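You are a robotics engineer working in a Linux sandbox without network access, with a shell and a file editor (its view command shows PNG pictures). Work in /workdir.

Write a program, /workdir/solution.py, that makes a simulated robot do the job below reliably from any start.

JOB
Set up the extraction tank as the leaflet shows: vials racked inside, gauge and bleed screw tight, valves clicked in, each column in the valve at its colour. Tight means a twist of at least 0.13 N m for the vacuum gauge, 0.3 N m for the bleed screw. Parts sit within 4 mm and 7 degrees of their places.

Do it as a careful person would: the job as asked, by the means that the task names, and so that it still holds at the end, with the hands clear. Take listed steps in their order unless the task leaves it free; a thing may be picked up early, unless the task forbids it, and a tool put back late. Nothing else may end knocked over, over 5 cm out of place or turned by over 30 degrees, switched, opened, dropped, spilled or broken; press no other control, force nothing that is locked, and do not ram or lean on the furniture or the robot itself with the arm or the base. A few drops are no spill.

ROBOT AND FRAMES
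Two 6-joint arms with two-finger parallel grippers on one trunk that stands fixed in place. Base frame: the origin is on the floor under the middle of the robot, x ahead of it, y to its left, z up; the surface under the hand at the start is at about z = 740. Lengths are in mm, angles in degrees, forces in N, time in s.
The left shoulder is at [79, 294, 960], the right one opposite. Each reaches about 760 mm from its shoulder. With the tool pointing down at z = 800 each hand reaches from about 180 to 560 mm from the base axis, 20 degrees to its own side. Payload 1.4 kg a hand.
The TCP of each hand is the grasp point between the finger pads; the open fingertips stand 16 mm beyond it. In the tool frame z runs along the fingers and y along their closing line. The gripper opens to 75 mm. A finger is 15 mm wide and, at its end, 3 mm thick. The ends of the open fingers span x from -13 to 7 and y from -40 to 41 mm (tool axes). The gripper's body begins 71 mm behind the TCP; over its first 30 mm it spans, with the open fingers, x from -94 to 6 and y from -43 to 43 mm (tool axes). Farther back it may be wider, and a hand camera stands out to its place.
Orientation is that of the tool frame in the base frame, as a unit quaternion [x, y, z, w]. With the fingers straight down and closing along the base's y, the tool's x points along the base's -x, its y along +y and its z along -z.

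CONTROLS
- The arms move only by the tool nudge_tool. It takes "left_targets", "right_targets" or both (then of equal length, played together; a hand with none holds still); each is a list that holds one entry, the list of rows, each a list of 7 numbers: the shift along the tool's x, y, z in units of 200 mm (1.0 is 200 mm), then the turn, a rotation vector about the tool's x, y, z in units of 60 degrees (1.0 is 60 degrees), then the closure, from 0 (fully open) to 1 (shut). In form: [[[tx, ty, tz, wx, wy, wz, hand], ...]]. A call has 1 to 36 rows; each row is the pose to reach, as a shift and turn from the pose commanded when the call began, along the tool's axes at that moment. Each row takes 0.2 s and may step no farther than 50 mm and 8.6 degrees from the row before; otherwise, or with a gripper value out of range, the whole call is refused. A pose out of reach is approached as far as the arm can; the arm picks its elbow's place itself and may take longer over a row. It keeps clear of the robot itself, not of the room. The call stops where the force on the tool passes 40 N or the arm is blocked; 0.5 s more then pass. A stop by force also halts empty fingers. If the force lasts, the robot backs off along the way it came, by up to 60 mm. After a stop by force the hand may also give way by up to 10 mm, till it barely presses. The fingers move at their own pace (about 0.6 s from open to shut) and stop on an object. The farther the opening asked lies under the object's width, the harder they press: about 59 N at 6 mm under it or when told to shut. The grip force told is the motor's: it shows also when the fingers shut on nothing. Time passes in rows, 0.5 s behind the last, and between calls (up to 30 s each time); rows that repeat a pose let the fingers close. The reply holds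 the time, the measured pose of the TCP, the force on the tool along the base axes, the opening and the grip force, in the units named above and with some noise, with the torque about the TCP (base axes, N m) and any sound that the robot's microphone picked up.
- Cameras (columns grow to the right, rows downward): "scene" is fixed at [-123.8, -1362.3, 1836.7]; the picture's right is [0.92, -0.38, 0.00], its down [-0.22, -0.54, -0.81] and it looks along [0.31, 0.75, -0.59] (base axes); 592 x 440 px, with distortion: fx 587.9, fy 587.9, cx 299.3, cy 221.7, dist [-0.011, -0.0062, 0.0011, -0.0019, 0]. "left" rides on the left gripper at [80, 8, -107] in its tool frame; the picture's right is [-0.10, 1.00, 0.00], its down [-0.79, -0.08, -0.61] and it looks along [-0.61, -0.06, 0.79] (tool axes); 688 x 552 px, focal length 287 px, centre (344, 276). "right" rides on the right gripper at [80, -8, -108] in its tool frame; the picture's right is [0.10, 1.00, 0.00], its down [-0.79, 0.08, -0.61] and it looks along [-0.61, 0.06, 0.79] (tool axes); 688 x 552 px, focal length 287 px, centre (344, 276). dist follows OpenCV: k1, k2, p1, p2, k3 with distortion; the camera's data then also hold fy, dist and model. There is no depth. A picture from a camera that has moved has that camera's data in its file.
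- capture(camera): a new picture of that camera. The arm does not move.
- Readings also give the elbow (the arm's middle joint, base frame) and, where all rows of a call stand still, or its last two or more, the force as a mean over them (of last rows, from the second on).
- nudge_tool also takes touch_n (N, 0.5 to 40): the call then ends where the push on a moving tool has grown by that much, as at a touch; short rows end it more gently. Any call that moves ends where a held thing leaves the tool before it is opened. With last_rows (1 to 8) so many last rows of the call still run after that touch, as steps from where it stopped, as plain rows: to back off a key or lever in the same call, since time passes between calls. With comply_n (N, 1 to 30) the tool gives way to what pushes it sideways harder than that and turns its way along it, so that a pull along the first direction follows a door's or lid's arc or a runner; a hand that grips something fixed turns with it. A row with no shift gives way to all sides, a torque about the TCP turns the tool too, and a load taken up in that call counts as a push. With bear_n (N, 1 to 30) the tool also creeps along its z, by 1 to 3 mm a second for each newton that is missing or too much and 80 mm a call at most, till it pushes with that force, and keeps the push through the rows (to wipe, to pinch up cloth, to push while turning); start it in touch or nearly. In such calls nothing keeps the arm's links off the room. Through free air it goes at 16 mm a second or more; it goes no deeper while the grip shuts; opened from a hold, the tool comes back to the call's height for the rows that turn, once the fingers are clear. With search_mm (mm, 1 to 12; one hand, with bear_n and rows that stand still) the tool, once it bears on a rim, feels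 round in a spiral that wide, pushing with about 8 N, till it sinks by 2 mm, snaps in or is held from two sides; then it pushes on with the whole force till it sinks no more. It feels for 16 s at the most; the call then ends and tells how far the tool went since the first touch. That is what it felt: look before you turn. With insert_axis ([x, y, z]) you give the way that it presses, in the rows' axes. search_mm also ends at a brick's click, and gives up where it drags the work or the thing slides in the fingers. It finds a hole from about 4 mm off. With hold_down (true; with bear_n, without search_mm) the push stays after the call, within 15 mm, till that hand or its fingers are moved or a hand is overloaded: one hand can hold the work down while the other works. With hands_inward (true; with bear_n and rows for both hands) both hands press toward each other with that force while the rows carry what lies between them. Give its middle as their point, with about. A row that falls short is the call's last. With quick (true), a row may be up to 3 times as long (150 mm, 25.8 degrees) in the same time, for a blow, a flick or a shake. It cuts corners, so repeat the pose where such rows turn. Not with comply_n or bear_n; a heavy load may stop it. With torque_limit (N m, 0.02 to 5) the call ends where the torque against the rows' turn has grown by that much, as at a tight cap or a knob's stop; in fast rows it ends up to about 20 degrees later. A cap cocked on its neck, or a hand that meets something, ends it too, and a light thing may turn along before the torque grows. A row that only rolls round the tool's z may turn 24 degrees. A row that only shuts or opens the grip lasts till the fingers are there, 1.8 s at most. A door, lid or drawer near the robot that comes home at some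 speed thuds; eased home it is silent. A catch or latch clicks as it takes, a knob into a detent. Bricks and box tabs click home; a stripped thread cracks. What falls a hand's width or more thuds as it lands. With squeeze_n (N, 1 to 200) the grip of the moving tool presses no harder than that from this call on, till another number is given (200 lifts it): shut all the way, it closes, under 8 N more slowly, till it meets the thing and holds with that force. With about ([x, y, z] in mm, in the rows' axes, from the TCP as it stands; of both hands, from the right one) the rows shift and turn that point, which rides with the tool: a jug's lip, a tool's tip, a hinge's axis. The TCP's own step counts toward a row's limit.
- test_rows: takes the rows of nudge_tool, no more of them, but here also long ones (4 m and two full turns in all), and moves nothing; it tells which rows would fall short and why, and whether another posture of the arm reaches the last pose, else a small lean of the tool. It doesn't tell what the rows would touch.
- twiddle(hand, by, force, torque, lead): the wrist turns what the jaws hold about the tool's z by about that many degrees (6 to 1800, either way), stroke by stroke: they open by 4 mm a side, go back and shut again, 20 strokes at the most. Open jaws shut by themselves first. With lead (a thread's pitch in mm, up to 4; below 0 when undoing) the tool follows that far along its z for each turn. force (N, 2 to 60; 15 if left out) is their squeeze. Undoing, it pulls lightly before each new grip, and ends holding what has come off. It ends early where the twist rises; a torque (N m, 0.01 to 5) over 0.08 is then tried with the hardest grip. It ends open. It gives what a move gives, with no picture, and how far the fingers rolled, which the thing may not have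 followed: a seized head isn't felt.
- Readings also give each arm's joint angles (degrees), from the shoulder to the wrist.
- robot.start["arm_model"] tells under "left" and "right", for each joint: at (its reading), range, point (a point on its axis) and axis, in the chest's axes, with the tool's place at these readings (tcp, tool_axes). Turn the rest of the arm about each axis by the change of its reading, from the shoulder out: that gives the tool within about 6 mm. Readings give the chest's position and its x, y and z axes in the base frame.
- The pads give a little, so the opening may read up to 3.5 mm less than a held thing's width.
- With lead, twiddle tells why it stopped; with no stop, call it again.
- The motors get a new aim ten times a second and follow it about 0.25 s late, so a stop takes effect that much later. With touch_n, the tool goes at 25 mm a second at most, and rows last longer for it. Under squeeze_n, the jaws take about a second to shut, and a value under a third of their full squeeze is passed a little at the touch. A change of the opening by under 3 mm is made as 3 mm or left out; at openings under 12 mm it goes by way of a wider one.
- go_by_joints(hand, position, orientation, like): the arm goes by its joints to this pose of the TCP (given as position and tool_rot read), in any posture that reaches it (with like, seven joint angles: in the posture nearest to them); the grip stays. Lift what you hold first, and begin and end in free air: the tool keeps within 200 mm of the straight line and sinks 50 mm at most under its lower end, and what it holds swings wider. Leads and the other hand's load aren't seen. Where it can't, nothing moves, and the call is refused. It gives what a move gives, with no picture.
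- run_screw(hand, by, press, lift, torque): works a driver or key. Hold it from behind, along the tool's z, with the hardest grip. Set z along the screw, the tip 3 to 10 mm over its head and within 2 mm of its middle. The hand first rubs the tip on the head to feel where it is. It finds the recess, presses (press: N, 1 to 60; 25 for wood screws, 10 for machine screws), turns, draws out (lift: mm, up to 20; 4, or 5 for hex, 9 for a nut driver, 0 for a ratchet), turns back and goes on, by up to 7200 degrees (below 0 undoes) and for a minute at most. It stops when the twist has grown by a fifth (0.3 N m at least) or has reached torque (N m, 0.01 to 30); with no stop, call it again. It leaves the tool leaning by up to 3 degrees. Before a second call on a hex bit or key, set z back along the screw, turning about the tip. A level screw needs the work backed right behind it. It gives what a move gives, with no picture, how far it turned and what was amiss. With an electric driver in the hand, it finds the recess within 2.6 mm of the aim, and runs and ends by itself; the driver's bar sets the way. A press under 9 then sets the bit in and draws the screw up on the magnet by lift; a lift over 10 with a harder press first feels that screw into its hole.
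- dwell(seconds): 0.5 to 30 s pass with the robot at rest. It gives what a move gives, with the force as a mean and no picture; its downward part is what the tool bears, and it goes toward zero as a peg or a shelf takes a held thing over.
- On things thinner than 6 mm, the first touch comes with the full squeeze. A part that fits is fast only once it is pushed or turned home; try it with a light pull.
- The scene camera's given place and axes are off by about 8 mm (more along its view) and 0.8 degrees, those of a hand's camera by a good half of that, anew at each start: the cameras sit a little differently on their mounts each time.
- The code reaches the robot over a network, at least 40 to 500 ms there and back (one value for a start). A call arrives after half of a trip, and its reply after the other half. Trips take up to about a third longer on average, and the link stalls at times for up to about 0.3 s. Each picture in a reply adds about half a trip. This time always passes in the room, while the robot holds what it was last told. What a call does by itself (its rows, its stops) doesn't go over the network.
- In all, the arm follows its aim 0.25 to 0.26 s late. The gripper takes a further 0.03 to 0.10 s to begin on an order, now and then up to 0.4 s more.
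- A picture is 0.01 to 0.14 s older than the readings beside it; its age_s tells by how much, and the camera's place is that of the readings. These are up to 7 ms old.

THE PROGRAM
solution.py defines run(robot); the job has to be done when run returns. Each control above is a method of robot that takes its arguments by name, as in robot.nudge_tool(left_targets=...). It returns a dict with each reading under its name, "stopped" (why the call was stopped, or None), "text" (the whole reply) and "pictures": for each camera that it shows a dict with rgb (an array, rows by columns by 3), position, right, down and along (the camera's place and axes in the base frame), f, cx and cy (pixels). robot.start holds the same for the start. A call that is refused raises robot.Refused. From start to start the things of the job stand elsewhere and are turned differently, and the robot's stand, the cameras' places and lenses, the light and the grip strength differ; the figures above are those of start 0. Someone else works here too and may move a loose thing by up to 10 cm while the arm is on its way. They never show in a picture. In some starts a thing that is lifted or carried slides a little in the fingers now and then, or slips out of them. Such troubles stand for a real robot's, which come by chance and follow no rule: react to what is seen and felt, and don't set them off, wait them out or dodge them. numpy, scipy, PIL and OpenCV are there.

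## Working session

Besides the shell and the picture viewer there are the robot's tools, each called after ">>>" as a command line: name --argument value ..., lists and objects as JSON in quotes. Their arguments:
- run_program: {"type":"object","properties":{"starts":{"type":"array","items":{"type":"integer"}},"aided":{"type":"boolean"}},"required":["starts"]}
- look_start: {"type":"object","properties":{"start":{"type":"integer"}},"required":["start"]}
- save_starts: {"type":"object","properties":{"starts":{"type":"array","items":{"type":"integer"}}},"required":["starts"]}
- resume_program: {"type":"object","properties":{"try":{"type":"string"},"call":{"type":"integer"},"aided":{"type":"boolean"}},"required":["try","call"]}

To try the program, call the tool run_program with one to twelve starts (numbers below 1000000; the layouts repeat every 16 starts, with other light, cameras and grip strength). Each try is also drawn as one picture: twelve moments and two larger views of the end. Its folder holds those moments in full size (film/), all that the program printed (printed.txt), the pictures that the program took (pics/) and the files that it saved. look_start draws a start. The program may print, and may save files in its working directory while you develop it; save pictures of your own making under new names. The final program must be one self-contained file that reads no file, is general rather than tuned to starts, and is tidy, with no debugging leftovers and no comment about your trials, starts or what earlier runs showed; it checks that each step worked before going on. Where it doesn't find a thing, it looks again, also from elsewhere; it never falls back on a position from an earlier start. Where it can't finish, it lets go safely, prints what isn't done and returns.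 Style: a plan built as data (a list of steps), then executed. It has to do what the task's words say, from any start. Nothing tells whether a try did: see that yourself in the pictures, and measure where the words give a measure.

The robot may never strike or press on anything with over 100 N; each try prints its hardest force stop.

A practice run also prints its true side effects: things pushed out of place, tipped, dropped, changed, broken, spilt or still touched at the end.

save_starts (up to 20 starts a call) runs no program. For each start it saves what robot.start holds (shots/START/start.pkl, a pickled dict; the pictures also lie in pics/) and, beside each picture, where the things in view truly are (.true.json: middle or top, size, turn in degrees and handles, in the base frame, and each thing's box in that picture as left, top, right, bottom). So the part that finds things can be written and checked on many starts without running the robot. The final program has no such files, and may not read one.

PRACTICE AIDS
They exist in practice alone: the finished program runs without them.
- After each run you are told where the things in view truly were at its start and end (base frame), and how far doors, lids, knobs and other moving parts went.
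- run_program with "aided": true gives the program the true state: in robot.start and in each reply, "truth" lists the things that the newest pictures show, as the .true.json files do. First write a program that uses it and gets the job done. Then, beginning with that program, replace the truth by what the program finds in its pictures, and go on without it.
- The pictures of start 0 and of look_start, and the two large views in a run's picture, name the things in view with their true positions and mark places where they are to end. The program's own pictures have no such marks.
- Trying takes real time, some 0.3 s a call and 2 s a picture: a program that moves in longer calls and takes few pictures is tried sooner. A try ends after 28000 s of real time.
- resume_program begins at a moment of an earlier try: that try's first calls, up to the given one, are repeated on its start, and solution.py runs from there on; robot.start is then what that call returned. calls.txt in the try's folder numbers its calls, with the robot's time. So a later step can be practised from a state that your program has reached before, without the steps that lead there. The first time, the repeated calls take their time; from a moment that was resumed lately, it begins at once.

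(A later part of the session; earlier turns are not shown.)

```bash
cd /workdir; sed -n 260,504p src/c_sight.py
```

```text
        return np.where(near < 135, near, depth), colour.reshape(*depth.shape, 3).astype(np.float32), owner.reshape(depth.shape)

    def misfit(self, fit):
        """The twist from where a fit saw its thing to where it is believed to be."""
        now, seen = fit.thing.pose(), fit.camera.pose() @ fit.relative
        centre = fit.thing.shape.centre
        return np.r_[apply(now, centre) - apply(seen, centre), turn_of(now[:3, :3] @ seen[:3, :3].T)]

    def surprise(self, fit):
        """Squared Mahalanobis distance between a fit and the belief."""
        weight, pull = fit.information()
        pull = pull - weight @ self.misfit(fit)
        return float(pull @ np.linalg.pinv(weight + weight @ self.doubt(fit.thing, fit.camera) @ weight, 1e-13) @ pull)

    def update(self, fit):
        total = np.zeros(UNKNOWNS)
        for _ in range(4):
            weight, pull = fit.information()
            H = self.link(fit.thing, fit.camera)
            gain = self.cov @ H.T @ np.linalg.inv(np.eye(6) + weight @ H @ self.cov @ H.T)
            step = gain @ (pull - weight @ (self.misfit(fit) - H @ total)) - total
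            total += step
            for block in [*self.hands.values(), *self.things]:
                if block.parent is not None or block.shape is not None and step[block.slot].any():
                    block.correct(step[block.slot])
            if norm((H @ step) * [1, 1, 1, 200, 200, 200]) < 1:
                break
        self.cov -= gain @ weight @ H @ self.cov
        self.cov = (self.cov + self.cov.T) / 2


# ---------------------------------------------------------------- pictures

class View:
    """One picture of a hand camera, in multiples of the bench's colour."""

    def __init__(self, belief, hand, picture, readings):
        self.hand, self.readings = hand, readings
        self.focal, self.middle = picture["f"], np.array([picture["cx"], picture["cy"]]) - 0.5
        rgb = cv2.GaussianBlur(np.asarray(picture["rgb"], np.float32), (0, 0), 0.7)
        self.size = np.array(rgb.shape[1::-1])
        belief.advance(readings)
        pixels = np.dstack(np.meshgrid(*(np.arange(6, n, 12) for n in self.size))).reshape(-1, 2)
        eye, rays = self.eye()[:3, 3], self.rays(self.eye(), pixels)
        reach = (BENCH - eye[2]) / np.minimum(rays[:, 2], -1e-3)
        bare = (reach < 450) & within_reach(eye + reach[:, None] * rays) & np.isinf(cast(belief.scene(), eye, rays)[0])
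        if bare.sum() > 200 or hand.grey is None:
            hand.grey = commonest(rgb[pixels[bare, 1], pixels[bare, 0]], hand.grey)
        self.image = rgb / hand.grey.astype(np.float32)

    def eye(self):
        """The camera's frame when the picture was taken, by what is now known of the arm."""
        return self.hand.forward(self.readings[self.hand.name][0])[0] @ self.hand.camera.local

    def project(self, camera, points):
        local = (points - camera[:3, 3]) @ camera[:3, :3]
        pixels = self.middle + self.focal * local[..., :2] / np.maximum(local[..., 2:], 1.0)
        return pixels, local

    def rays(self, camera, pixels):
        return unit(np.c_[(pixels - self.middle) / self.focal, np.ones(len(pixels))]) @ camera[:3, :3].T

    def inside(self, pixels, border=4):
        return ((pixels >= border) & (pixels <= self.size - 1 - border)).all(-1)


def sample(image, pixels):
    return cv2.remap(image, pixels.astype(np.float32), None, cv2.INTER_LINEAR, borderMode=cv2.BORDER_REPLICATE)


def commonest(colours, guess=None):
    grey = np.percentile(colours, 60, axis=0) if guess is None else guess
    for width in (0.35, 0.25, 0.15, 0.1):
        near = np.abs(colours / grey - 1).max(1) < width
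        grey = np.median(colours[near], axis=0) if near.any() else grey
    return grey


def within_reach(places):
    return (places[:, 0] > 130) & (places[:, 0] < 780) & (np.abs(places[:, 1]) < 720)


def cast(scene, eye, rays):
    """Distance, colour and place in the scene (a list of shapes with frames) of what each ray hits."""
    reach, colour, owner = np.full(len(rays), np.inf), np.ones((len(rays), 3)), np.full(len(rays), -1)
    for k, (shape, T) in enumerate(scene):
        to = apply(T, shape.centre) - eye
        near = np.flatnonzero(to @ to - np.maximum(rays @ to, 0) ** 2 < shape.radius ** 2)
        if len(near):
            t, tone, normal = shape.cast(apply(inverse(T), eye), rays[near] @ T[:3, :3])
            first = t < reach[near]
            near = near[first]
            reach[near], owner[near] = t[first], k
            colour[near] = tone[first] * (0.67 + 0.33 * normal[first] @ T[2, :3])[:, None]
    return reach, colour, owner


class Fit:
    """Fits the edges of a thing to a picture, starting from a pose with a given doubt."""

    def __init__(self, view, thing, T, doubt, others):
        self.view, self.thing, self.others = view, thing, others
        self.camera = view.hand.camera
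        self.eye = self.camera.pose()
        self.T, self.moved = T, np.zeros(6)
        self.support = self.amount = 0.0
        self.doubt = doubt + spread(0.3, 0.1)
        if self.outline() and (not self.search() or self.outline()):
            self.refine()
        self.relative = inverse(self.eye) @ self.T

    def outline(self):
        """Chooses the edge points that show, each with the step of colour expected across it."""
        view, shape, eye = self.view, self.thing.shape, self.eye[:3, 3]
        scale = norm(apply(self.T, shape.centre) - eye) / view.focal
        points, directions = shape.edges(apply(inverse(self.T), eye), scale * (5 if self.thing.big else 2.2))
        points, directions = apply(self.T, points), directions @ self.T[:3, :3].T
        pixels, local = view.project(self.eye, points)
        along = view.project(self.eye, points + directions)[0] - pixels
        keep = view.inside(pixels) & (local[:, 2] > 30) & (np.linalg.norm(along, axis=1) * scale > 0.25)
        points, pixels, across = points[keep], pixels[keep], unit(along[keep])[:, ::-1] * [1, -1]
        if len(points) < 8:
            return False
        offsets = np.array([0, -1.4, 1.4])[:, None, None]
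        scene = [(shape, self.T)] + self.others
        reach, colour, owner = (a.reshape(3, len(points), -1) for a in
                                cast(scene, eye, view.rays(self.eye, (pixels + offsets * across).reshape(-1, 2))))
        depth = np.linalg.norm(points - eye, axis=1)
        wide = cast(self.others, eye, view.rays(self.eye, (pixels + 2.5 * offsets[1:] * across).reshape(-1, 2)))[0]
        self.expect(colour[1], colour[2])
        keep = (reach[0, :, 0] > depth - 0.8) & (wide.reshape(2, -1).min(0) > depth - 6) & (self.size > 1.5)
        keep &= (owner[1:, :, 0] == 0).any(0) & ((points[:, 2] > self.thing.sunk_to) | self.thing.big)
        self.points, self.across = apply(inverse(self.T), points[keep]), across[keep]
        self.expect(colour[1, keep], colour[2, keep])
        return keep.sum() >= 8

    def expect(self, before, after):
        """Sets the steps of colour in a measure that makes little of light and shade on either side."""
        sides = np.stack([before, after], 2)
        self.whiten = np.linalg.inv(np.linalg.cholesky(0.065 ** 2 * np.eye(3) + 0.1 ** 2 * sides @ sides.transpose(0, 2, 1)))
        step = np.einsum("nij,nj->ni", self.whiten, after - before)
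        self.contrast, self.size = unit(step), np.linalg.norm(step, axis=1)
        self.worth, self.brighter = np.minimum(self.size / 4, 1), np.sign((after - before).sum(1))

    def profiles(self, offsets):
        """How sharply the colour steps as expected, at offsets across each edge; and the edges' leverage."""
        points = apply(self.T, self.points)
        pixels, local = self.view.project(self.eye, points)
        lever = np.c_[self.across, -(self.across * local[:, :2]).sum(1) / local[:, 2]] * self.view.focal / local[:, 2:]
        lever = lever @ self.eye[:3, :3].T
        lever = np.c_[lever, np.cross(points - apply(self.T, self.thing.shape.centre), lever)]
        if offsets is None:
            return lever
        places = pixels[:, None] + offsets[:, None] * self.across[:, None]
        half = 0.8 * self.across[:, None]
        steps = (sample(self.view.image, places + half) - sample(self.view.image, places - half)) @ self.whiten.transpose(0, 2, 1)
        along = np.einsum("ntc,nc->nt", steps, self.contrast)
        stray = np.sqrt(np.maximum((steps ** 2).sum(2) - along ** 2, 0))
        return np.maximum(along - 0.4 * stray, 0) * self.view.inside(places, 1), lever

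    def shift(self, twist):
        self.T = twisted(self.T, twist, apply(self.T, self.thing.shape.centre))
        self.moved += twist

    def search(self):
        """Tries many poses within the doubt; says whether the best lies well off the first."""
        root = np.linalg.cholesky(self.doubt + 1e-12 * np.eye(6))
        width = np.percentile(np.linalg.norm(self.profiles(None) @ root, axis=1), 90)
        if width < 0.7:
            return False
        span = min(3 * width + 2, 60)
        step = 0.5 if span < 12 else 1.0
        offsets = np.arange(-span, span, step)
        strength, lever = self.profiles(offsets)
        strength = (strength / (strength + 0.12 * self.size[:, None])).astype(np.float32)
        strength *= self.worth[:, None] * 60 / self.worth.sum()
        some = slice(None, None, len(lever) // 300 + 1)
        strength, lever = strength[some] * some.step, lever[some] @ root
        random = np.random.default_rng(0)
        best, scatter = np.zeros((1, 6)), 1.2
        while True:
            blur = max(0.25 * scatter * width, 0.5)
            smooth = cv2.GaussianBlur(strength, (2 * int(3 * blur / step) + 1, 1), blur / step) * max(1.0, blur / 1.2)
            tries = np.vstack([best, best[random.integers(len(best), size=700)] + scatter * random.normal(size=(700, 6))])
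            at = np.clip((tries @ lever.T + span) / step + 0.5, 0, len(offsets) - 1).astype(int)
            score = smooth[np.arange(len(lever)), at].sum(1) - 0.25 * (tries ** 2).sum(1)
            best = tries[np.argsort(-score)[:12]]
            if scatter * width < 0.8:
                break
            scatter *= 0.6
        self.shift(root @ best[0])
        return np.abs(lever @ best[0]).max() > 2

    def refine(self):
        offsets = np.arange(-3, 3.01, 0.5)
        prior = np.linalg.inv(self.doubt)
        for window in (1.6, 1.2, 1.0, 0.8):
            strength, lever = self.profiles(offsets)
            rows = np.arange(len(strength))
            peak = np.clip((strength * np.exp(-0.5 * (offsets / (1.5 * window)) ** 2)).argmax(1), 2, len(offsets) - 3)
            for _ in range(2):
                peak = np.clip(peak + np.sign(strength[rows, peak + 1] - strength[rows, peak - 1]).astype(int)
                               * (np.maximum(strength[rows, peak + 1], strength[rows, peak - 1]) > strength[rows, peak]),
                               1, len(offsets) - 2)
            before, top, after = (strength[rows, peak + k] for k in (-1, 0, 1))
            error = offsets[peak] + 0.25 * (after - before) / np.maximum(2 * top - before - after, 1e-6)
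            sure = np.clip((top - 0.12) / (0.14 * self.size), 0, 1) * (top >= np.maximum(before, after))
            error = np.clip(error, -3, 3)
            weights = sure * self.worth / (1 + (error / window) ** 2) ** 2 / 0.6 ** 2
            # Blur lets bright parts swell into dark ones; that shared shift is left out of the fit.
            swell = self.brighter * weights / np.sqrt(weights.sum() + 1 / 0.25 ** 2)
            self.weight = lever.T @ (weights[:, None] * lever) - np.outer(swell @ lever, swell @ lever)
            self.pull = lever.T @ (weights * error) - (swell @ lever) * (swell @ error)
            step = np.linalg.solve(self.weight + prior, self.pull - prior @ self.moved)
            self.shift(step)
            self.pull -= self.weight @ step
        self.errors, self.sure = error - lever @ step, sure
        worth = self.worth ** 2
        self.amount = worth.sum()
        self.support = float((worth * sure * (np.abs(self.errors) < 1.2)).sum() / worth.sum())

    def information(self):
        """The fit as a quadratic in the thing's twist, no sharper than the shapes are true."""
        R = np.kron(np.eye(2), self.camera.pose()[:3, :3] @ self.eye[:3, :3].T)
        soften = np.linalg.inv(np.eye(6) + self.weight @ spread(0.2, 10 / self.thing.shape.radius))
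        return R @ soften @ self.weight @ R.T, R @ soften @ self.pull


class FingerFit(Fit):
    """Fits the outline of a hand's own open fingers, which tells how its camera is mounted."""

    def outline(self):
        hand, points, across = self.thing, [], []
        for sign in (-1, 1):
            outer = np.c_[FINGER[:, 1], sign * (hand.opening / 2 + FINGER[:, 3]), FINGER[:, 0]]
            inner = np.c_[FINGER[:, 2], np.full(len(FINGER), sign * hand.opening / 2), FINGER[:, 0]]
            for line, outward in ((outer[1:-1], sign), (inner[1:-2], -sign)):
                for a, b in zip(line, line[1:]):
                    points.append(spaced(a, b, 1.5))
                    ends = self.view.project(self.eye, apply(self.T, [a, b, a + [0, outward, 0]]))[0]
                    normal = unit(ends[1] - ends[0])[::-1] * [1, -1]
                    across.append(np.tile(normal * np.sign(normal @ (ends[2] - ends[0])), (len(points[-1]), 1)))
        self.points, self.across = np.vstack(points), np.vstack(across)
        self.expect(np.full((len(self.points), 3), 0.4), np.ones((len(self.points), 3)))
        return True
```

```bash
cd /workdir; cat src/d_search.py src/e_room.py
```

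```text
# ---------------------------------------------------------------- finding things

def marks(tone, weight, x=(0,), y=(0,), z=(0,), beside=(0,)):
    """Points of a thing that show a tone (or, with a weight below zero, don't); beside is across the line of sight."""
    points = np.array([[a, b, c, d] for a in x for b in y for c in z for d in beside], float)
    return tone, weight, points


def both(*values):
    return [sign * value for value in values for sign in (-1, 1)]


def block_marks(tone, x, y, z):
    return [marks(tone, 1, both(x - 6, 0.62 * x, x / 5), both(y - 6), [z]),
            marks(tone, -0.6, both(x - 15, x / 3), both(y + 12), [z / 2]), marks(tone, -0.4, both(x + 12), both(6), [z / 2])]


MARKS = {
    "lid": [marks(colour, 0.2, [x - 5, x + 5], both(28), [12]) for x, colour in zip(SLOTS, COLOURS)],
    "rack": block_marks("teal", 121, 30, 3) + [marks("teal", 0.5, both(85, 51, 17), both(8), [52])],
    "tank": [marks("black", 0.6, both(135, 90, 30), both(45), [7]), marks("black", 0.4, both(126, 80, 30), both(35), [92]),
             marks("floor", 0.4, both(110, 60, 20), both(15), [13]), marks("black", -0.6, both(110, 60, 20), both(15), [13])],
    "strip": block_marks("slate", 118, 16, 14) + [marks("black", 0.3, STORES, z=[14])],
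    "tray": block_marks("slate", 118, 19, 24) + [marks("brown", 0.3, STORES, z=[30])],
    "vial": [marks("brown", 1, z=[30, 45, 58], beside=both(3)), marks("brown", -0.7, z=[30, 45, 58], beside=both(12)),
             marks("brown", -0.2, z=[82])],
    "gauge": [marks("white", 1, both(8), both(8), [33]), marks("brass", 0.5, z=[3], beside=both(4)),
              marks("black", 0.4, z=[20], beside=both(19)), marks("white", -0.7, z=[33], beside=both(23)),
              marks("black", -0.2, z=[20], beside=both(27))],
    "screw": [marks("brass", 1, z=[18, 26], beside=both(7)), marks("brass", -0.7, z=[18, 26], beside=both(18)),
              marks("brass", -0.4, z=[-18, 50])],
    "valve": [marks("black", 1, z=[15, 22, 28], beside=both(2.5)), marks("black", -0.8, z=[15, 22, 28], beside=both(11)),
              marks("black", -0.25, z=[42]), marks("black", -0.25, z=[3]), marks("white", 0.15, z=[4])],
    **{colour: [marks(colour, 1, z=[29, 38, 47], beside=both(3)), marks(colour, -0.6, z=[29, 47], beside=both(12)),
                marks(colour, -0.4, z=[12, 66]), marks("white", 0.3, z=[16, 62, 68])] for colour in COLOURS},
}
TILTS = {"vial": [0, 0, 90], "valve": [90, 90, 0, 180], "gauge": [0, 0, 0, 54, 90, 180], "screw": [0, 0, 0, 74, 90, 180],
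         **{colour: [0, 0, 90, 90, 55, 180] for colour in COLOURS}}
TELLTALES = {"lid": 5, "gauge": 2}                # how many of a thing's first marks a search may start from
HOLDERS = {"strip": (5, 14), "tray": (5, 24)}     # the heights of a hole's floor and of its mouth
HOLDER_OF = {"vial": "tray", "valve": "strip", **dict.fromkeys(COLOURS, "strip")}
SLOPPY = {"black": 0.14, "white": 0.05, "floor": 0.02}


def likeness(image, tone):
    """From 0 to 1: how much each pixel looks like a tone, in light or shade."""
    own = np.log(np.array(TONES[tone], np.float32) + 0.06)
    logs = np.log(image + np.float32(0.06)) - own
    light = logs.mean(-1)
    hue = ((logs - light[..., None]) ** 2).sum(-1) / (0.012 + 0.4 * norm(own - own.mean()) + SLOPPY.get(tone, 0)) ** 2
    darker, lighter = {"black": (1.5, 0.22), "white": (0.17, 1.0), "slate": (0.5, 0.25), "floor": (0.2, 0.3)}.get(tone, (0.7, 0.4))
    return np.exp(-0.5 * (hue + (light / np.where(light < 0, darker, lighter)) ** 2))


class Relief:
    """How high over the bench something can rest at each place: on top of some things, or else at a given level."""

    def __init__(self, things, level=0.0):
        self.heights = np.full((100, 200), level)
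        for thing in things:
            cloud = apply(thing.pose(), thing.shape.cloud)
            np.maximum.at(self.heights, self.cells(cloud[:, :2]), cloud[:, 2] - BENCH)
        raised = self.heights[self.heights > 3]
        self.levels = raised if len(raised) else [level]

    def cells(self, places):
        return tuple(np.clip(places / 10 + [0, 100], 0, [99, 199]).astype(int).T)

    def __call__(self, places):
        return self.heights[self.cells(places)]


def enlarged(coarse):
    return cv2.resize(coarse, None, fx=COARSE, fy=COARSE, interpolation=cv2.INTER_NEAREST)


class Search:
    """Looks for things in several pictures by scoring a great many poses."""

    def __init__(self, belief, views, relief=None):
        self.belief, self.views, self.relief = belief, views, relief
        self.eyes = [view.eye() for view in views]
        self.random = np.random.default_rng(0)
        self.maps = {}
        self.covers = [belief.rendering(view) for view in views]

    def map(self, k, tone):
        """Likeness to a tone; not a number where a known thing accounts for that tone."""
        if (k, tone) not in self.maps:
            depth, colour, _ = self.covers[k]
            known = cv2.dilate((np.isfinite(depth) & (likeness(colour, tone) > 0.3)).astype(np.uint8), np.ones((2, 2)))
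            like = likeness(self.views[k].image, tone).astype(np.float16)
            like[enlarged(known) > 0] = np.nan
            self.maps[k, tone] = like
        return self.maps[k, tone]

    def holes(self, kind):
        """Where a thing of a kind could stand in a holder."""
        holders = [thing for thing in self.belief.known() if thing.kind == HOLDER_OF.get(kind)]
        return np.array([apply(holder.pose(), [x, 0, 0])[:2] for holder in holders for x in STORES]).reshape(-1, 2)

    def frames(self, kind, poses):
        """Places, axes and hidden heights for rows of x and y of the middle, heading and tilt."""
        shape, levels = SHAPES[kind], np.zeros((len(poses), 2))
        if self.relief is not None:
            ahead = shape.half[0] * np.c_[np.cos(np.radians(poses[:, 2])), np.sin(np.radians(poses[:, 2]))] * (shape.radius > 60)
            levels[:, 0] = np.max([self.relief(poses[:, :2] + share * ahead) for share in (-0.8, -0.4, 0, 0.4, 0.8)], 0)
        for hole in self.holes(kind):
            levels[(np.linalg.norm(poses[:, :2] - hole, axis=1) < 5) & (poses[:, 3] == 0)] = HOLDERS[HOLDER_OF[kind]]
        R = Rotation.from_euler("ZY", poses[:, 2:], degrees=True).as_matrix()
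        lowest = (R[:, 2] @ shape.extremes.T).min(1)
        return np.c_[poses[:, :2] - (R @ shape.centre)[:, :2], BENCH + levels[:, 0] - lowest], R, levels[:, 1]

    def score(self, kind, poses):
        places, R, _ = self.frames(kind, poses)
        total, count = np.zeros(len(poses)), np.zeros(len(poses))
        local = np.vstack([points for _, _, points in MARKS[kind]])
        centres = (places[:, None] + local[:, :3] @ R.transpose(0, 2, 1)).astype(np.float32)
        for k, (view, eye) in enumerate(zip(self.views, self.eyes)):
            beside = unit(np.cross(R[:, :, 2], places - eye[:3, 3])).astype(np.float32)
            pixels, ahead = view.project(eye.astype(np.float32), centres + local[:, 3:].astype(np.float32) * beside[:, None])
            u, v = np.clip(pixels + 0.5, 0, view.size - 1).astype(int).transpose(2, 0, 1)
            shown = view.inside(pixels) & (ahead[..., 2] > 40) & (self.covers[k][0][v // COARSE, u // COARSE] > ahead[..., 2] - 6)
            first, worth, seen = 0, 0, 0
            for tone, weight, points in MARKS[kind]:
                part = slice(first, first + len(points))
                first = part.stop
                like = self.map(k, tone)[v[:, part], u[:, part]].astype(np.float32)
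                valid = shown[:, part] & ~np.isnan(like)
                worth = worth + weight * np.where(valid, like - 0.25 * (weight > 0), 0).mean(1)
                seen = seen + (weight > 0) * weight * valid.mean(1)
            total += np.maximum(worth, -0.1)
            count += seen
        return total / (count + 0.8)

    def seeds(self, kind, count, zone):
        """Random poses that each bring one of the thing's marks onto a pixel of its tone."""
        poses = []
        for k, (view, eye) in enumerate(zip(self.views, self.eyes)):
            tone, _, points = MARKS[kind][k % TELLTALES.get(kind, 1)]
            v, u = np.nonzero((self.map(k, tone) > 0.45) & (enlarged(self.covers[k][0]) > 130))
            if len(u):
                pick = self.random.integers(len(u), size=4 * count // len(self.views))
                rays = view.rays(eye, np.c_[u[pick], v[pick]])
                tries = np.c_[np.zeros((len(pick), 2)), self.random.uniform(-180, 180, len(pick)),
                              self.random.choice(TILTS.get(kind, [0]), len(pick))]
                tries[::2, 2] = 90 * np.round(tries[::2, 2] / 90) + wrap(tries[::2, 2], 90) / 4
                places, R, _ = self.frames(kind, tries)
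                mark = places + np.einsum("nij,nj->ni", R, points[self.random.integers(len(points), size=len(pick)), :3])
                if self.relief is not None:
                    mark[:, 2] += self.random.choice(self.relief.levels, len(pick)) - self.relief(tries[:, :2])
                reach = (mark[:, 2] - eye[2, 3]) / np.minimum(rays[:, 2], -1e-3)
                tries[:, :2] = eye[:2, 3] + reach[:, None] * rays[:, :2] - mark[:, :2]
                poses.append(tries[zone(tries[:, :2]) & (reach < 650)])
        poses = np.vstack(poses + [np.zeros((0, 4))])
        crowd = np.unique(poses[:, :2] // 12, axis=0, return_inverse=True, return_counts=True)
        return poses[np.argsort(self.random.random(len(poses)) * crowd[2][crowd[1].ravel()] ** 0.7)[:count]]

    def varied(self, kind, poses, mm):
        """Poses near the given ones; when the scatter is wide, some small things get another way to rest."""
        shape, count = SHAPES[kind], len(poses)
        poses, noise = poses.copy(), self.random.normal(size=(count, 5)) * mm
        if mm > 3 and shape.radius < 60:
            poses[::2, 2:] = np.c_[self.random.uniform(-180, 180, count), self.random.choice(TILTS.get(kind, [0]), count)][::2]
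        along = np.radians(poses[:, 2])
        poses[:, :2] += noise[:, :2] + 2 * (shape.radius > 60) * noise[:, 4:] * np.c_[np.cos(along), np.sin(along)]
        poses[:, 2] += noise[:, 2] * 60 / shape.radius
        poses[:, 3] += noise[:, 3] * 30 / shape.radius * (poses[:, 3] % 180 > 0)
        return poses

    def candidates(self, kind, wanted, zone):
        """The best poses at places apart from each other."""
        shape = SHAPES[kind]
        poses = self.seeds(kind, 3000 + 250 * wanted, zone)
        if not len(poses):
            return []
        scores = self.score(kind, poses)
        for mm in (6, 5, 4, 3, 2, 1.4, 1):
            order = np.argsort(-scores)
            poses, scores = poses[order], scores[order]
            free, groups = np.ones(len(poses), bool), []
            while free.any() and len(groups) < (3 if mm > 4 else 1) * wanted:
                offsets = poses[:, :2] - poses[free.argmax(), :2]
                if shape.radius > 60:
                    offsets = offsets @ spin(poses[free.argmax(), 2])[:2, :2] * [0.12, 0.6]
                near = free & (np.linalg.norm(offsets, axis=1) < 13 + 0.2 * shape.radius * (shape.radius < 60))
                near &= (poses[:, 3] == 0) == (poses[free.argmax(), 3] == 0)
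                groups.append(np.resize(np.flatnonzero(near)[:6], 60 if mm > 4 else 150))
                free &= ~near
            tries = self.varied(kind, poses[np.concatenate(groups)], mm)
            poses, scores = np.vstack([poses, tries]), np.r_[scores, self.score(kind, tries)]
        holes = self.holes(kind)
        poses = np.vstack([poses[[group[0] for group in groups]], np.c_[holes, np.zeros_like(holes)][zone(holes)]])
        return [(score, frame(place, R), hidden) for score, place, R, hidden in zip(self.score(kind, poses), *self.frames(kind, poses))
                if score > 0.03]

    def verify(self, kind, T, hidden):
        """Fits the edges in the nearest pictures; gives the thing and the share of its edges that are there."""
        thing = Thing(kind, None)
        thing.local, thing.sunk_to = T, BENCH + hidden + 1
        lengthwise = np.r_[T[:3, 0] * 8 * (kind in HOLDERS), 0, 0, 0]
        doubt, fits = resting_doubt(thing, 3) + np.outer(lengthwise, lengthwise), []
        middle = apply(T, thing.shape.centre)
        for k in np.argsort([norm(eye[:3, 3] - middle) for eye in self.eyes]):
            view = self.views[k]
            self.belief.advance(view.readings)
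            fit = Fit(view, thing, thing.local, doubt + self.belief.slack(view.hand, middle), self.belief.scene())
            if fit.amount > 5:
                fits.append(fit)
                if fit.support > 0.5:
                    gain = doubt @ np.linalg.inv(doubt + self.belief.slack(view.hand, middle) + 1e-9 * np.eye(6))
                    thing.local = twisted(thing.local, gain @ fit.moved, apply(thing.local, thing.shape.centre))
                    doubt = doubt - gain @ (doubt - np.linalg.inv(np.linalg.inv(fit.doubt) + fit.weight) @ gain.T)
                    doubt = (doubt + doubt.T) / 2
            if len(fits) == 4:
                break
        return thing, sum(fit.amount * fit.support for fit in fits) / (sum(fit.amount for fit in fits) + 6)

    def find(self, wanted, zone, spare, least):
        """For counts of kinds, the best things that don't overlap."""
        rated = []
        for kind, count in wanted.items():
            for score, T, hidden in self.candidates(kind, 2 * count + spare, zone):
                ends = [T, T @ frame([0, 0, 77.5], np.diag([1.0, -1, -1]))] if kind in COLOURS and abs(T[2, 2]) < 0.5 else [T]
                thing, support = max((self.verify(kind, end, hidden) for end in ends), key=lambda pair: pair[1])
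                cloud = apply(thing.local, thing.shape.cloud)
                cloud = cloud[cloud[:, 2] > thing.sunk_to]
                room = np.min([np.full(len(cloud), -0.5)] + [other.shape.distance(apply(inverse(other.pose()), cloud))
                                                             for other in self.belief.known()], 0)
                support += 0.08 * (hidden > 0) - 0.05 * (0.25 < abs(T[2, 2]) < 0.98)
                support -= 0.03 * max(-room.min() - 2, 0) + 2 * max(np.mean(room < -0.5) - 0.1, 0)
                if support > least - 0.12 * thing.big:
                    rated.append((support + 0.5 * score, thing))
        found = []
        for _, thing in sorted(rated, key=lambda pair: -pair[0]):
            apart = all(other.shape.distance(apply(inverse(other.pose()), thing.middle()[None]))[0] > 1
                        for other in found + self.belief.known() if other.kind not in ("tank", "rack"))
            if apart and sum(other.kind == thing.kind for other in found) < wanted[thing.kind]:
                found.append(thing)
        return found


def resting_doubt(thing, mm, share=1.0):
    """How unsure the pose is of a thing that lies, is perched or stands in a holder or on the bench; share scales all but its place."""
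    lowest = apply(thing.pose(), thing.shape.extremes)[:, 2].min()
    if lowest > max(BENCH + 4, thing.sunk_to):
        return spread([mm, mm, 4 * share], [6 * share, 6 * share, 60 * mm / thing.shape.radius])
    if abs(thing.pose()[2, 2]) < 0.98:
        return spread([mm, mm, 1.5 * share], [5 * share, 5 * share, 60 * mm / thing.shape.radius])
    if thing.sunk_to > BENCH + 5:
        return spread([mm, mm, 0.5 * share], [1.5 * share, 1.5 * share, 1])
    return spread([mm, mm, 0.3 * share], [0.15 * share, 0.15 * share, 40 * mm / thing.shape.radius])

# ---------------------------------------------------------------- keeping clear

AMPLE = 20.0                                      # more clearance than this is of no interest
WRIST_MOTOR = [0, 25, 50, 72]                     # how far the middle of it stands out along the fifth axis
LIFT = np.radians([0, -6, 0, 3, 0, 0])            # a change of posture that raises the hand
ROAM = np.radians([9, 6, 12, 14, 12, 18])         # how far a detour strays at each bend


class Room:
    """What one hand, and what it carries, has to keep clear of."""

    def __init__(self, belief, hand, without=(), alone=False):
        self.hand, self.area = hand, belief.area
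        self.floor = min([BENCH] + [apply(thing.pose(), thing.shape.extremes)[:, 2].min() for thing in without])
        solids = [(thing.shape, thing.pose()) for thing in belief.known() if thing not in without and thing.root() is not hand]
        solids.append((TRUNK, np.eye(4)))
        self.solids = [(shape, inverse(T)) for shape, T in solids]
        self.boxes = np.array([np.sort(apply(T, shape.extremes), 0)[[0, -1]] for shape, T in solids])
        other = belief.other(hand)
        T, joints, axes = other.state()
        links = [spaced(a, b, 40) for a, b in zip(joints[1:4], joints[2:5])] + [joints[4] + 20 * axes[4]]
        self.balls = np.vstack(links + [apply(T, [[-44, 0, -150], [-50, -25, -80], [-50, 25, -80], [0, 0, -25], [50, 0, -115]])])
        if alone:
            self.balls = self.balls[:0]

    def distance(self, points, margins=0.0):
        """The least distance of some points from the surroundings, less their margins."""
        margins, points = np.broadcast_to(margins, len(points)), np.ascontiguousarray(points.T)
        low, high, height = points.min(1), points.max(1), points[2] - self.floor
        least = min(AMPLE, (height - margins).min() + 2)
        if self.area is None:
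            least = min(least, height.min() - 120)
        else:
            # Whatever stands around the job's own parts is taken to rise steeply.
            (_, right), (back, left) = self.area
            beyond = np.maximum(points[0] - back, np.maximum(points[1] - left, right - points[1])) - 20
            least = min(least, (np.maximum((height - 2.4 * beyond) / 2.6, height - 240) - margins)[beyond > 0].min(initial=AMPLE))
        apart = np.linalg.norm(np.maximum(np.maximum(self.boxes[:, 0] - high, low - self.boxes[:, 1]), 0), axis=1) - margins.max()
        for k in np.argsort(apart):
            if apart[k] > max(least, 0):
                break
            shape, into = self.solids[k]
            local = into[:3, :3] @ points + into[:3, 3:]
            near = (np.abs(local - shape.centre[:, None]) < (shape.half + max(least, 0) + margins.max())[:, None]).all(0)
            if near.any():
                least = min(least, (shape.distance(local[:, near].T) - margins[near]).min())
        for ball in self.balls[np.linalg.norm(self.balls - np.clip(self.balls, low, high), axis=1) < 65 + AMPLE]:
            least = min(least, np.linalg.norm(points - ball[:, None], axis=0).min() - 65)
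        return least

    def clearance(self, T, opening):
        """Of the hand at a frame; the farther from the fingertips, the more room is asked for."""
        cloud = gripper(round(opening), self.hand.side).cloud
        return self.distance(apply(T, cloud), 0.045 * (np.linalg.norm(cloud, axis=1) + 10))

    def arm_room(self, q, opening):
        """Of the forearm and the wrist at a posture, and of the hand from the robot's body."""
        T, joints, axes = self.hand.forward(q)
        wrist = apply(T, self.hand.chain.wrist)
        links = np.vstack([spaced(joints[2], joints[3], 30), spaced(joints[3], wrist, 20), wrist + np.outer(WRIST_MOTOR, axes[4])])
        return min(self.distance(links, 46.0), self.hand.trunk_room(q, opening) - 11)

    def passage(self, q, opening):
        """Of the hand, its forearm and its load at a posture."""
        T = self.hand.forward(q)[0]
        least = min(self.clearance(T, opening), self.arm_room(q, opening))
        held = self.hand.held
        return least if held is None else min(least, self.distance(apply(T @ held.local, held.shape.cloud)))

    def course(self, postures, mm=14.0):
        """Postures a short way apart along straight joint moves."""
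        out = []
        for a, b in zip(postures, postures[1:]):
            way, degrees = gap(self.hand.chain.forward(a)[0], self.hand.chain.forward(b)[0])
            count = int(max(way, 2.2 * degrees, 3 * np.degrees(np.abs(b - a).max())) / mm) + 1
            out += [a + (b - a) * (k + 1) / count for k in range(count)]
        return out

    def route(self, start, goal, opening, least_lift=0):
        """Postures to pass on a clear way between two others: with the arm raised as far as is needed, or else by a detour."""
        hand, random = self.hand, np.random.default_rng(least_lift)
        ends = [(hand.chain.forward(q)[0][:3, 3], self.passage(q, opening)) for q in (start, goal)]

        def is_clear(postures, wanted):
            course = self.course(postures)
            return all(hand.leeway(q) > 0 for q in postures if q is not start and q is not goal) and all(
                self.passage(q, opening) > min(wanted, *(least - 1.5 + wanted / 100 * norm(hand.chain.forward(q)[0][:3, 3] - p)
                                                         for p, least in ends))
                for q in (course[k] for k in random.permutation(len(course))))

        for lifts in sorted(product(range(least_lift, 5), repeat=2), key=sum):
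            vias = [q + lift * LIFT for q, lift in zip((start, goal), lifts) if lift]
            if is_clear([start, *vias, goal], 15):
                return [*vias, goal]
        trees = [[start]], [[goal]]
        for k in range(1500):
            wanted, tree, facing = max(15 - k / 50, 4), trees[k % 2], trees[1 - k % 2]
            branch = tree[random.integers(len(tree)) if k % 4 < 2 else 0]
            q = branch[-1] + random.uniform(0.1, 1.2) * (random.uniform(0, 4) * LIFT + random.normal(size=6) * ROAM)
            if is_clear([branch[-1], q], wanted):
                tree.append(branch + [q])
                nearest = min(facing, key=lambda other: norm(other[-1] - q) + 0.2 * len(other))
                if is_clear([q, nearest[-1]], wanted):
                    return (tree[-1] + nearest[::-1])[::1 - 2 * (k % 2)][1:]
        raise Trouble("there is no clear way for the %s hand" % hand.name)


# ---------------------------------------------------------------- moving the hands

class Arms:
    """Moves the hands by what is believed of them."""

    def __init__(self, body, belief):
        self.body, self.belief = body, belief

    def sync(self):
        self.belief.advance(self.body.readings())

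    def follow(self, hand, path, wrenches=None, **options):
        done = self.body.follow({hand.name: path}, wrenches and {hand.name: wrenches}, **options)
        self.sync()
        return done

    def open(self, hand, mm, **options):
        hand.drive.closure = float(np.clip(1 - mm / FULL_OPENING, 0, 1))
        self.body.send({hand.name: [hand.drive.aim] * 3}, **options)
        self.sync()

    def check_hold(self, hand):
        if hand.held is not None and not hand.holds():
            raise Trouble("the %s has slipped out" % hand.held.name)

    def travel(self, hand, goal, opening=None):
        """Goes to a posture by a clear way; by a higher one if it is stopped."""
        if opening is not None:
            hand.drive.closure = 1 - opening / FULL_OPENING
        for least_lift in range(3):
            room = Room(self.belief, hand)
            course = np.array([hand.q] + room.course([hand.q] + room.route(hand.q, goal, max(hand.opening, opening or 0), least_lift)))
            count = int(0.55 * len(course)) + 2
            along = (1 - np.cos(np.linspace(0, np.pi, count + 1)[1:])) / 2 * (len(course) - 1)
            done = self.follow(hand, list(np.array([np.interp(along, np.arange(len(course)), joint) for joint in course.T]).T))
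            self.check_hold(hand)
            if done:
                return
        raise Trouble("the %s arm was stopped on its way" % hand.name)

    def rise(self, hand, mm):
        """Lifts a hand straight up, as far as it gets."""
        start = hand.pose()
        path = [hand.solve(shifted(start, z * UP)) for z in np.linspace(0, mm, int(abs(mm) / 9) + 2)[1:]]
        path = [q for q in path if q is not None]
        if path:
            self.follow(hand, path)

    def relax(self, hand):
        self.follow(hand, [hand.q] * 2, slop=0)

    def rest_posture(self, hand):
        return hand.solve(tool([270, 440 * hand.side, 1000], 30 * hand.side, 10))

    def park(self, hand):
        if np.abs(hand.q - self.rest_posture(hand)).max() > 0.15:
            self.travel(hand, self.rest_posture(hand))

    def straight(self, hand, goal, mm=12.0, start=None):
        """Postures along a straight line to a frame."""
        start = hand.pose() if start is None else start
        way, degrees = gap(start, goal)
        count = int(max(way, 2.5 * degrees) / mm) + 1
        path = [hand.solve(blend(start, goal, (k + 1) / count)) for k in range(count)]
        if path[-1] is None:
            raise Trouble("the %s hand can't reach that far" % hand.name)
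        return [q for q in path if q is not None]
```

```bash
cd /workdir; cat src/f_eyes.py
```

```text
# ---------------------------------------------------------------- looking

PARTS = {"lid": 1, "rack": 1, "tank": 1, "strip": 2, "tray": 1, "vial": 5, "gauge": 1, "screw": 1, "valve": 5,
         **dict.fromkeys(COLOURS, 1)}
SIGHT = np.array([-0.34, 0.0, 0.94])              # a line of sight that passes under the fingers, in the tool frame

# Looks for the left hand, mirrored for the right: where to (the later ones from the lid), yaw, pitch and height of the hand.
FIRST_LOOKS = [((450, 50), -22, 8, 230), ((350, 60), -55, 0, 230), ((520, 40), -20, 25, 230), ((430, -60), -45, 10, 230),
               ((430, 200), 0, 10, 230)]
ROUND_LOOKS = [((-60, 265), 0, 10, 165), ((105, 255), -15, 20, 160), ((20, 160), -60, 20, 165), ((-60, 290), 35, 15, 170),
               ((20, 70), -5, 30, 180)]
EXTRA_LOOKS = [((150, 170), -10, 30, 160), ((-150, 170), -70, 5, 160), ((0, 230), -100, 10, 160), ((60, 340), 20, 25, 180),
               ((-110, 330), 70, 10, 170), ((-130, 0), -30, 5, 160), ((130, 0), -35, 35, 170)]


class Eyes:
    """Takes pictures and keeps the belief in step with them."""

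    def __init__(self, body, belief, arms):
        self.body, self.belief, self.arms = body, belief, arms
        self.parts = {kind: [belief.add(kind) for _ in range(count)] for kind, count in PARTS.items()}

    def snap(self, hand):
        picture = self.body.robot.capture(camera=hand.name)["pictures"][hand.name]
        return View(self.belief, hand, picture, self.body.readings())

    def vantage(self, hand, target, yaw, pitch, height):
        """A posture from which a point is well in view, as near to the asked one as the arm gets."""
        R = tool((0, 0, 0), yaw, pitch)[:3, :3]
        place, sight = target - R @ hand.camera.local[:3, 3], R @ SIGHT
        place += sight * (BENCH + height - place[2]) / sight[2]
        easy = hand.chain.points[0] + 300 * unit((target - hand.chain.points[0]) * [1, 1, 0])
        easy = np.array([max(easy[0], 300), easy[1], 950])
        room = Room(self.belief, hand)
        for share in np.linspace(0, 1, 25):
            q = hand.solve(frame(place + share * (easy - place), R))
            if q is not None and hand.leeway(q) > 3 and room.passage(q, FULL_OPENING) > 15:
                return q
        return None

    def views_of(self, hand, looks, origin=(0, 0, 0)):
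        """Pictures from a list of looks that is given for the left hand."""
        for (x, y), yaw, pitch, height in looks:
            self.arms.park(self.belief.other(hand))
            q = self.vantage(hand, np.array([origin[0] + x, origin[1] + hand.side * y, max(origin[2], BENCH + 10)]), hand.side * yaw, pitch, height)
            if q is not None:
                self.arms.travel(hand, q, None if hand.held else FULL_OPENING)
                yield self.snap(hand)

    def absorb(self, view, doubt=None, moving=True):
        """Fits all known things that a picture shows; gives the share of each one's edges that is there."""
        belief, camera, shares = self.belief, view.hand.camera, {}
        belief.advance(view.readings)
        for thing in sorted(belief.known(), key=lambda thing: -thing.shape.radius):
            if norm(thing.middle() - camera.pose()[:3, 3]) > (600 if thing.big else 420):
                continue
            wide = belief.doubt(thing, camera) + spread(1.5, 0.4 if thing.big else 2) if doubt is None else doubt
            fit = Fit(view, thing, thing.pose(), wide, belief.scene(thing))
            if thing is view.hand.held and (fit.support < 0.75 or belief.surprise(fit) > 20):
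                fit = self.fit_slid(view, fit)
            if fit.amount > (25 if thing.big else 8):
                behind_glass = thing.root().kind == "tank" and thing.kind in ("rack", "vial")
                shares[thing] = fit.support + 0.15 * behind_glass
                if fit.support > 0.55:
                    jolted = belief.surprise(fit) > 30
                    if moving and thing.parent is None:
                        belief.loosen(thing, resting_doubt(thing, 2 if jolted else 0.1, 0.3), thing.middle())
                    elif moving and jolted and fit.support > 0.65:
                        belief.loosen(thing, seated_doubt(thing, 1.5), thing.middle())
                    if belief.surprise(fit) < 40:
                        belief.update(fit)
        return shares

    def fit_slid(self, view, fit):
        """Tries whether a held thing has slid in the fingers; gives the fit to go by."""
        belief, thing, cov = self.belief, fit.thing, self.belief.cov.copy()
        surprising = fit.support > 0.72 and belief.surprise(fit) > 20
        belief.loosen(thing, grip_doubt(5, 12), view.hand.pose()[:3, 3])
        slid = Fit(view, thing, thing.pose(), fit.doubt + belief.doubt(thing, view.hand.camera), belief.scene(thing))
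        if surprising or slid.support > max(0.7 - 0.1 * thing.big, fit.support + 0.1):
            return max(fit, slid, key=lambda fit: fit.support)
        belief.cov = cov
        return fit

    def check_lengthwise(self, view, thing):
        """A long thing that has been pushed along its length looks much the same; tries whether it has."""
        belief, root, fits = self.belief, thing.root(), []
        along = np.r_[thing.pose()[:3, 0], 0, 0, 0]
        doubt = belief.doubt(thing, view.hand.camera) + spread(1.5, 0.4) + 5 ** 2 * np.outer(along, along)
        others = [(other.shape, other.pose()) for other in [*belief.known(), *belief.hands.values()] if other.root() is not root]
        for slots in (0, -1, 1, -2, 2):
            fit = Fit(view, thing, shifted(thing.pose(), slots * PITCH * along[:3]), doubt, others)
            fits.append(((fit.support - 0.07 * (slots != 0)) * (fit.amount > 25 or slots == 0), fit.T[:3, 3] - thing.pose()[:3, 3]))
        support, shift = max(fits, key=lambda pair: pair[0])
        if support > 0.62 and fits[0][0] > 0 and norm(shift) > 8:
            belief.put(root, shifted(root.local, shift * [1, 1, 0]), resting_doubt(root, 4))

    def look(self, hand, wanted=None):
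        if hand.held:
            self.belief.loosen(hand.held, grip_doubt(0.6, 1.2), hand.pose()[:3, 3])
        view = self.snap(hand)
        if wanted is not None and wanted.big:
            self.check_lengthwise(view, wanted)
        shares = self.absorb(view)
        for thing, share in shares.items():
            thing.misses = thing.misses + 1 if share < 0.3 else 0
        return shares

    def side_look(self, hand, place):
        """Has the other hand look from the side at what a hand holds over a place."""
        belief, seer, foot = self.belief, self.belief.other(hand), hand.held.pose()[:3, 3]
        points, own = np.array([place + 2 * UP, foot + 3 * UP, hand.held.middle()]), unit(foot - hand.camera.pose()[:3, 3])
        scene, options = belief.scene(hand.held), []
        for yaw, pitch in product(range(-110, 31, 20), (20, 42)):
            q = self.vantage(seer, foot, seer.side * yaw, pitch, foot[2] - BENCH + 125 - pitch)
            if q is not None:
                eye = seer.forward(q)[0] @ seer.camera.local
                rays, way = unit(points - eye[:3, 3]), norm(foot - eye[:3, 3])
                hidden = cast(scene + [(seer.shape, seer.forward(q)[0])], eye[:3, 3], rays)[0] < way - 25
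                if not hidden[1] and (rays @ eye[:3, 2] > 0.8).all():
                    options.append((norm(cross(own, rays[1])) * norm(rays[1, :2]) / way / (1 + hidden.sum()), q))
        if options:
            self.arms.travel(seer, max(options, key=lambda option: option[0])[1], FULL_OPENING)
            belief.loosen(hand.held, grip_doubt(0.8, 1.5), hand.pose()[:3, 3])
            self.look(seer)
            self.arms.park(seer)

    def nearest_hand(self, place):
        """The hand on the side of a place, unless that one is holding something."""
        hand = self.belief.hands["left" if place[1] > 0 else "right"]
        return self.belief.other(hand) if hand.held else hand

    def circle(self, hand, place):
        """Pictures of a place from three sides, each with the shares of the things that it shows."""
        bearing = hand.side * heading(place - hand.chain.points[0])
        looks = [((0, 0), bearing + yaw, pitch, place[2] - BENCH + 140) for yaw, pitch in ((0, 10), (-55, 15), (55, 15))]
        return [(view, self.absorb(view)) for view in self.views_of(hand, looks, place)]

    def shows(self, thing, sights):
        """Whether some pictures bear out where a thing is believed to be."""
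        shares = sorted(shares[thing] for _, shares in sights if thing in shares)
        return bool(shares) and np.mean(shares[-2:]) > 0.55

    def review(self, wanted):
        """Looks for any loose thing that the last pictures have failed to show, and for a wanted one if it is lost."""
        for thing in self.belief.known():
            if thing.misses > 1 and thing.parent is None and thing is not wanted:
                self.relocate(thing, far=False)
        if wanted.local is None:
            self.comb(wanted, self.belief.hands["right"])
        elif wanted.root().lost:
            self.relocate(wanted.root())

    def relocate(self, thing, hand=None, far=True):
        """Looks for a thing that may not be where it is believed to be: first close by, then all over the bench."""
        belief, last = self.belief, thing.middle()
        hand, thing.misses = hand or self.nearest_hand(last), 0
        sights = self.circle(hand, last)
        views, doubted = [view for view, _ in sights], not thing.lost
        if doubted and not self.shows(thing, sights) and thing.parent is not None:
            if self.shows(thing.root(), sights) or self.shows(thing.parent, sights):
                belief.loosen(thing, seated_doubt(thing, 4), last)
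            else:
                self.relocate(thing.root(), hand)
                views = [view for view, _ in self.circle(hand, thing.middle())]
            sights = [(view, self.absorb(view)) for view in views]
        if thing.lost or not self.shows(thing, sights):
            belief.lose(thing)
            before = thing.local
            found = self.seek(thing, views, around([last[:2]] * 2, 130)) and self.bears_out(thing, views)
            if far and not found:
                self.comb(thing, hand)
            elif not found:
                thing.local = before
                thing.lost = not (thing.big and doubted)
        self.arms.sync()

    def comb(self, thing, hand):
        """Looks for a lost thing all over the bench."""
        belief, views, phantoms = self.belief, [], [(0.0, 0.0)]
        origin = self.parts["lid"][0].middle() * [0, 1, 0] + [belief.area[:, 0].mean(), 0, 0]

        def zone(places):
            return within_reach(places) & (np.linalg.norm(places[:, None] - phantoms, axis=2).min(1) > 20)

        for looks, seer in product((ROUND_LOOKS, EXTRA_LOOKS), (hand, belief.other(hand))):
            for view in self.views_of(seer, looks, origin):
                self.absorb(view)
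                views = views[-9:] + [view]
            if self.seek(thing, views, zone):
                phantoms.append(thing.middle()[:2])
                if self.bears_out(thing, views):
                    return
        self.arms.sync()
        raise Trouble("the %s is nowhere to be seen" % thing.name)

    def bears_out(self, thing, views):
        """Refines a thing that has just been found in some pictures and looks at it from close by; if that fails, it is lost again."""
        for view in views:
            self.absorb(view, moving=False)
        self.arms.sync()
        if not self.shows(thing, self.circle(self.nearest_hand(thing.middle()), thing.middle())):
            self.belief.lose(thing)
            return False
        low, high = self.extent()
        self.belief.area = np.array([np.minimum(self.belief.area[0], low), np.maximum(self.belief.area[1], high)])
        return True

    def seek(self, thing, views, zone):
        """Looks in some pictures for a lost thing: by what it carries, in its seat, on the bench and on top of other things."""
        belief, seat = self.belief, thing.goal
        load = [other for other in belief.things if other.big and other.parent is thing]
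        if load:
            top = max(load, key=lambda other: other.local[2, 3])
            for seen in Search(belief, views, Relief([], top.pose()[2, 3] - BENCH)).find({top.kind: 1}, zone, 6, 0.55):
                T = min((seen.local @ frame(R=spin(angle)) for angle in (0, 180)), key=lambda T: gap(T, top.pose())[1])
                T = T @ inverse(top.local)
                belief.put(thing, frame([*T[:2, 3], BENCH], spin(heading(T[:3, 0]))), spread([4, 4, 0.3], [0.15, 0.15, 1.5]))
            return not thing.lost
        if seat and seat.host and not seat.host.root().lost:
            search, mouth = Search(belief, views), seat_frame(seat)[2, 3] + seat.depth
            seen, support = max((search.verify(thing.kind, shifted(seat_frame(seat), height * UP), mouth - BENCH)
                                 for height in (0, seat.slack - 2)), key=lambda pair: pair[1])
            if support > 0.55 - 0.12 * thing.big and is_in(seen, seat._replace(slack=seat.slack + 5)):
                belief.put(thing, seen.local, seated_doubt(thing, 2), seat.host)
                thing.sunk_to = mouth
                return True
        thing.fast = False
        return not self.find([thing], views, zone, (None, Relief(belief.known())))

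    def find(self, things, views, zone, reliefs=(None,)):
        """Looks in some pictures for things that are lost; gives those that stay so."""
        for (spare, least), relief in product(((2, 0.62), (22, 0.5)), reliefs):
            kinds = [thing.kind for thing in things]
            wanted = {kind: kinds.count(kind) for kind in kinds}
            for seen in Search(self.belief, views, relief).find(wanted, zone, spare, least) if kinds else ():
                thing = min((thing for thing in things if thing.kind == seen.kind),
                            key=lambda thing: 0 if thing.local is None else norm(thing.middle() - seen.middle()))
                self.belief.put(thing, seen.local, resting_doubt(seen, 4))
                thing.sunk_to = seen.sunk_to
                things = [thing for thing in things if thing.lost]
        return things

    def register(self, hand):
        """Finds the lid with one hand's camera, and from it the gross errors of that arm."""
        belief, lid = self.belief, self.parts["lid"][0]
        for view in self.views_of(hand, FIRST_LOOKS):
            self.fit_fingers(view)
            known, lid.lost = not lid.lost, True
            found = Search(belief, [view]).candidates("lid", 2, within_reach)
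            lid.lost = not known
            belief.advance(view.readings)
            for score, T, _ in found[:1]:
                along = np.r_[unit(T[:3, 3] - view.eye()[:3, 3]), 0, 0, 0]
                fit = Fit(view, lid, T, spread(3, 3.5) + 15 ** 2 * np.outer(along, along), belief.scene(lid))
                if score > 0.26 and fit.support > 0.55:
                    if not known:
                        belief.put(lid, T, spread([30, 30, 0.3], [0.15, 0.15, 10]))
                    belief.update(fit)
                    return view
        raise Trouble("the lid is nowhere to be seen")

    def fit_fingers(self, view):
        hand = view.hand
        self.belief.advance(view.readings)
        fit = FingerFit(view, hand, hand.pose(), self.belief.doubt(hand, hand.camera), [])
        if fit.support > 0.7:
            self.belief.update(fit)

    def replay(self, views):
        """Estimates everything anew from the same pictures, now that more is known to be in them."""
        belief = self.belief
        belief.forget_arms()
        for thing in belief.known():
            belief.put(thing, thing.local, resting_doubt(thing, 8))
        for hand in belief.hands.values():
            for view in [view for view in views if view.hand is hand][:2]:
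                self.fit_fingers(view)
        for view in views:
            self.absorb(view, spread(2.5, 1), moving=False)

    def survey(self):
        """Finds all parts, and the errors of the arms."""
        belief, lid, views = self.belief, self.parts["lid"][0], []
        hands = sorted(belief.hands.values(), key=lambda hand: hand.side)
        for looks in (ROUND_LOOKS, EXTRA_LOOKS):
            for hand in hands:
                if looks is ROUND_LOOKS:
                    views.append(self.register(hand))
                for view in self.views_of(hand, looks, lid.middle()):
                    views.append(view)
                    self.absorb(view, moving=False)
            for big in (True, False):
                zone = around(self.extent(), [150, 230]) if looks is ROUND_LOOKS and not big else within_reach
                self.find([thing for thing in belief.things if thing.lost and thing.big == big], views, zone)
                self.replay(views)
            if not any(thing.lost for thing in belief.things):
                break
        belief.area = self.extent()
        self.arms.sync()

    def extent(self):
        corners = np.vstack([apply(thing.pose(), thing.shape.extremes)[:, :2] for thing in self.belief.known()])
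        return np.array([corners.min(0), corners.max(0)])


def grip_doubt(mm, degrees):
    """A held thing slides between the pads and turns about their closing line."""
    return spread([mm, 0.05 * mm, mm], [0.12 * degrees, degrees, 0.12 * degrees])


def seated_doubt(thing, mm):
    return spread(mm, 70 * mm / (thing.shape.radius + 15))


def around(box, margin):
    """A zone to search in."""
    return lambda places: within_reach(places) & ((places > box[0] - margin) & (places < box[1] + margin)).all(1)
```

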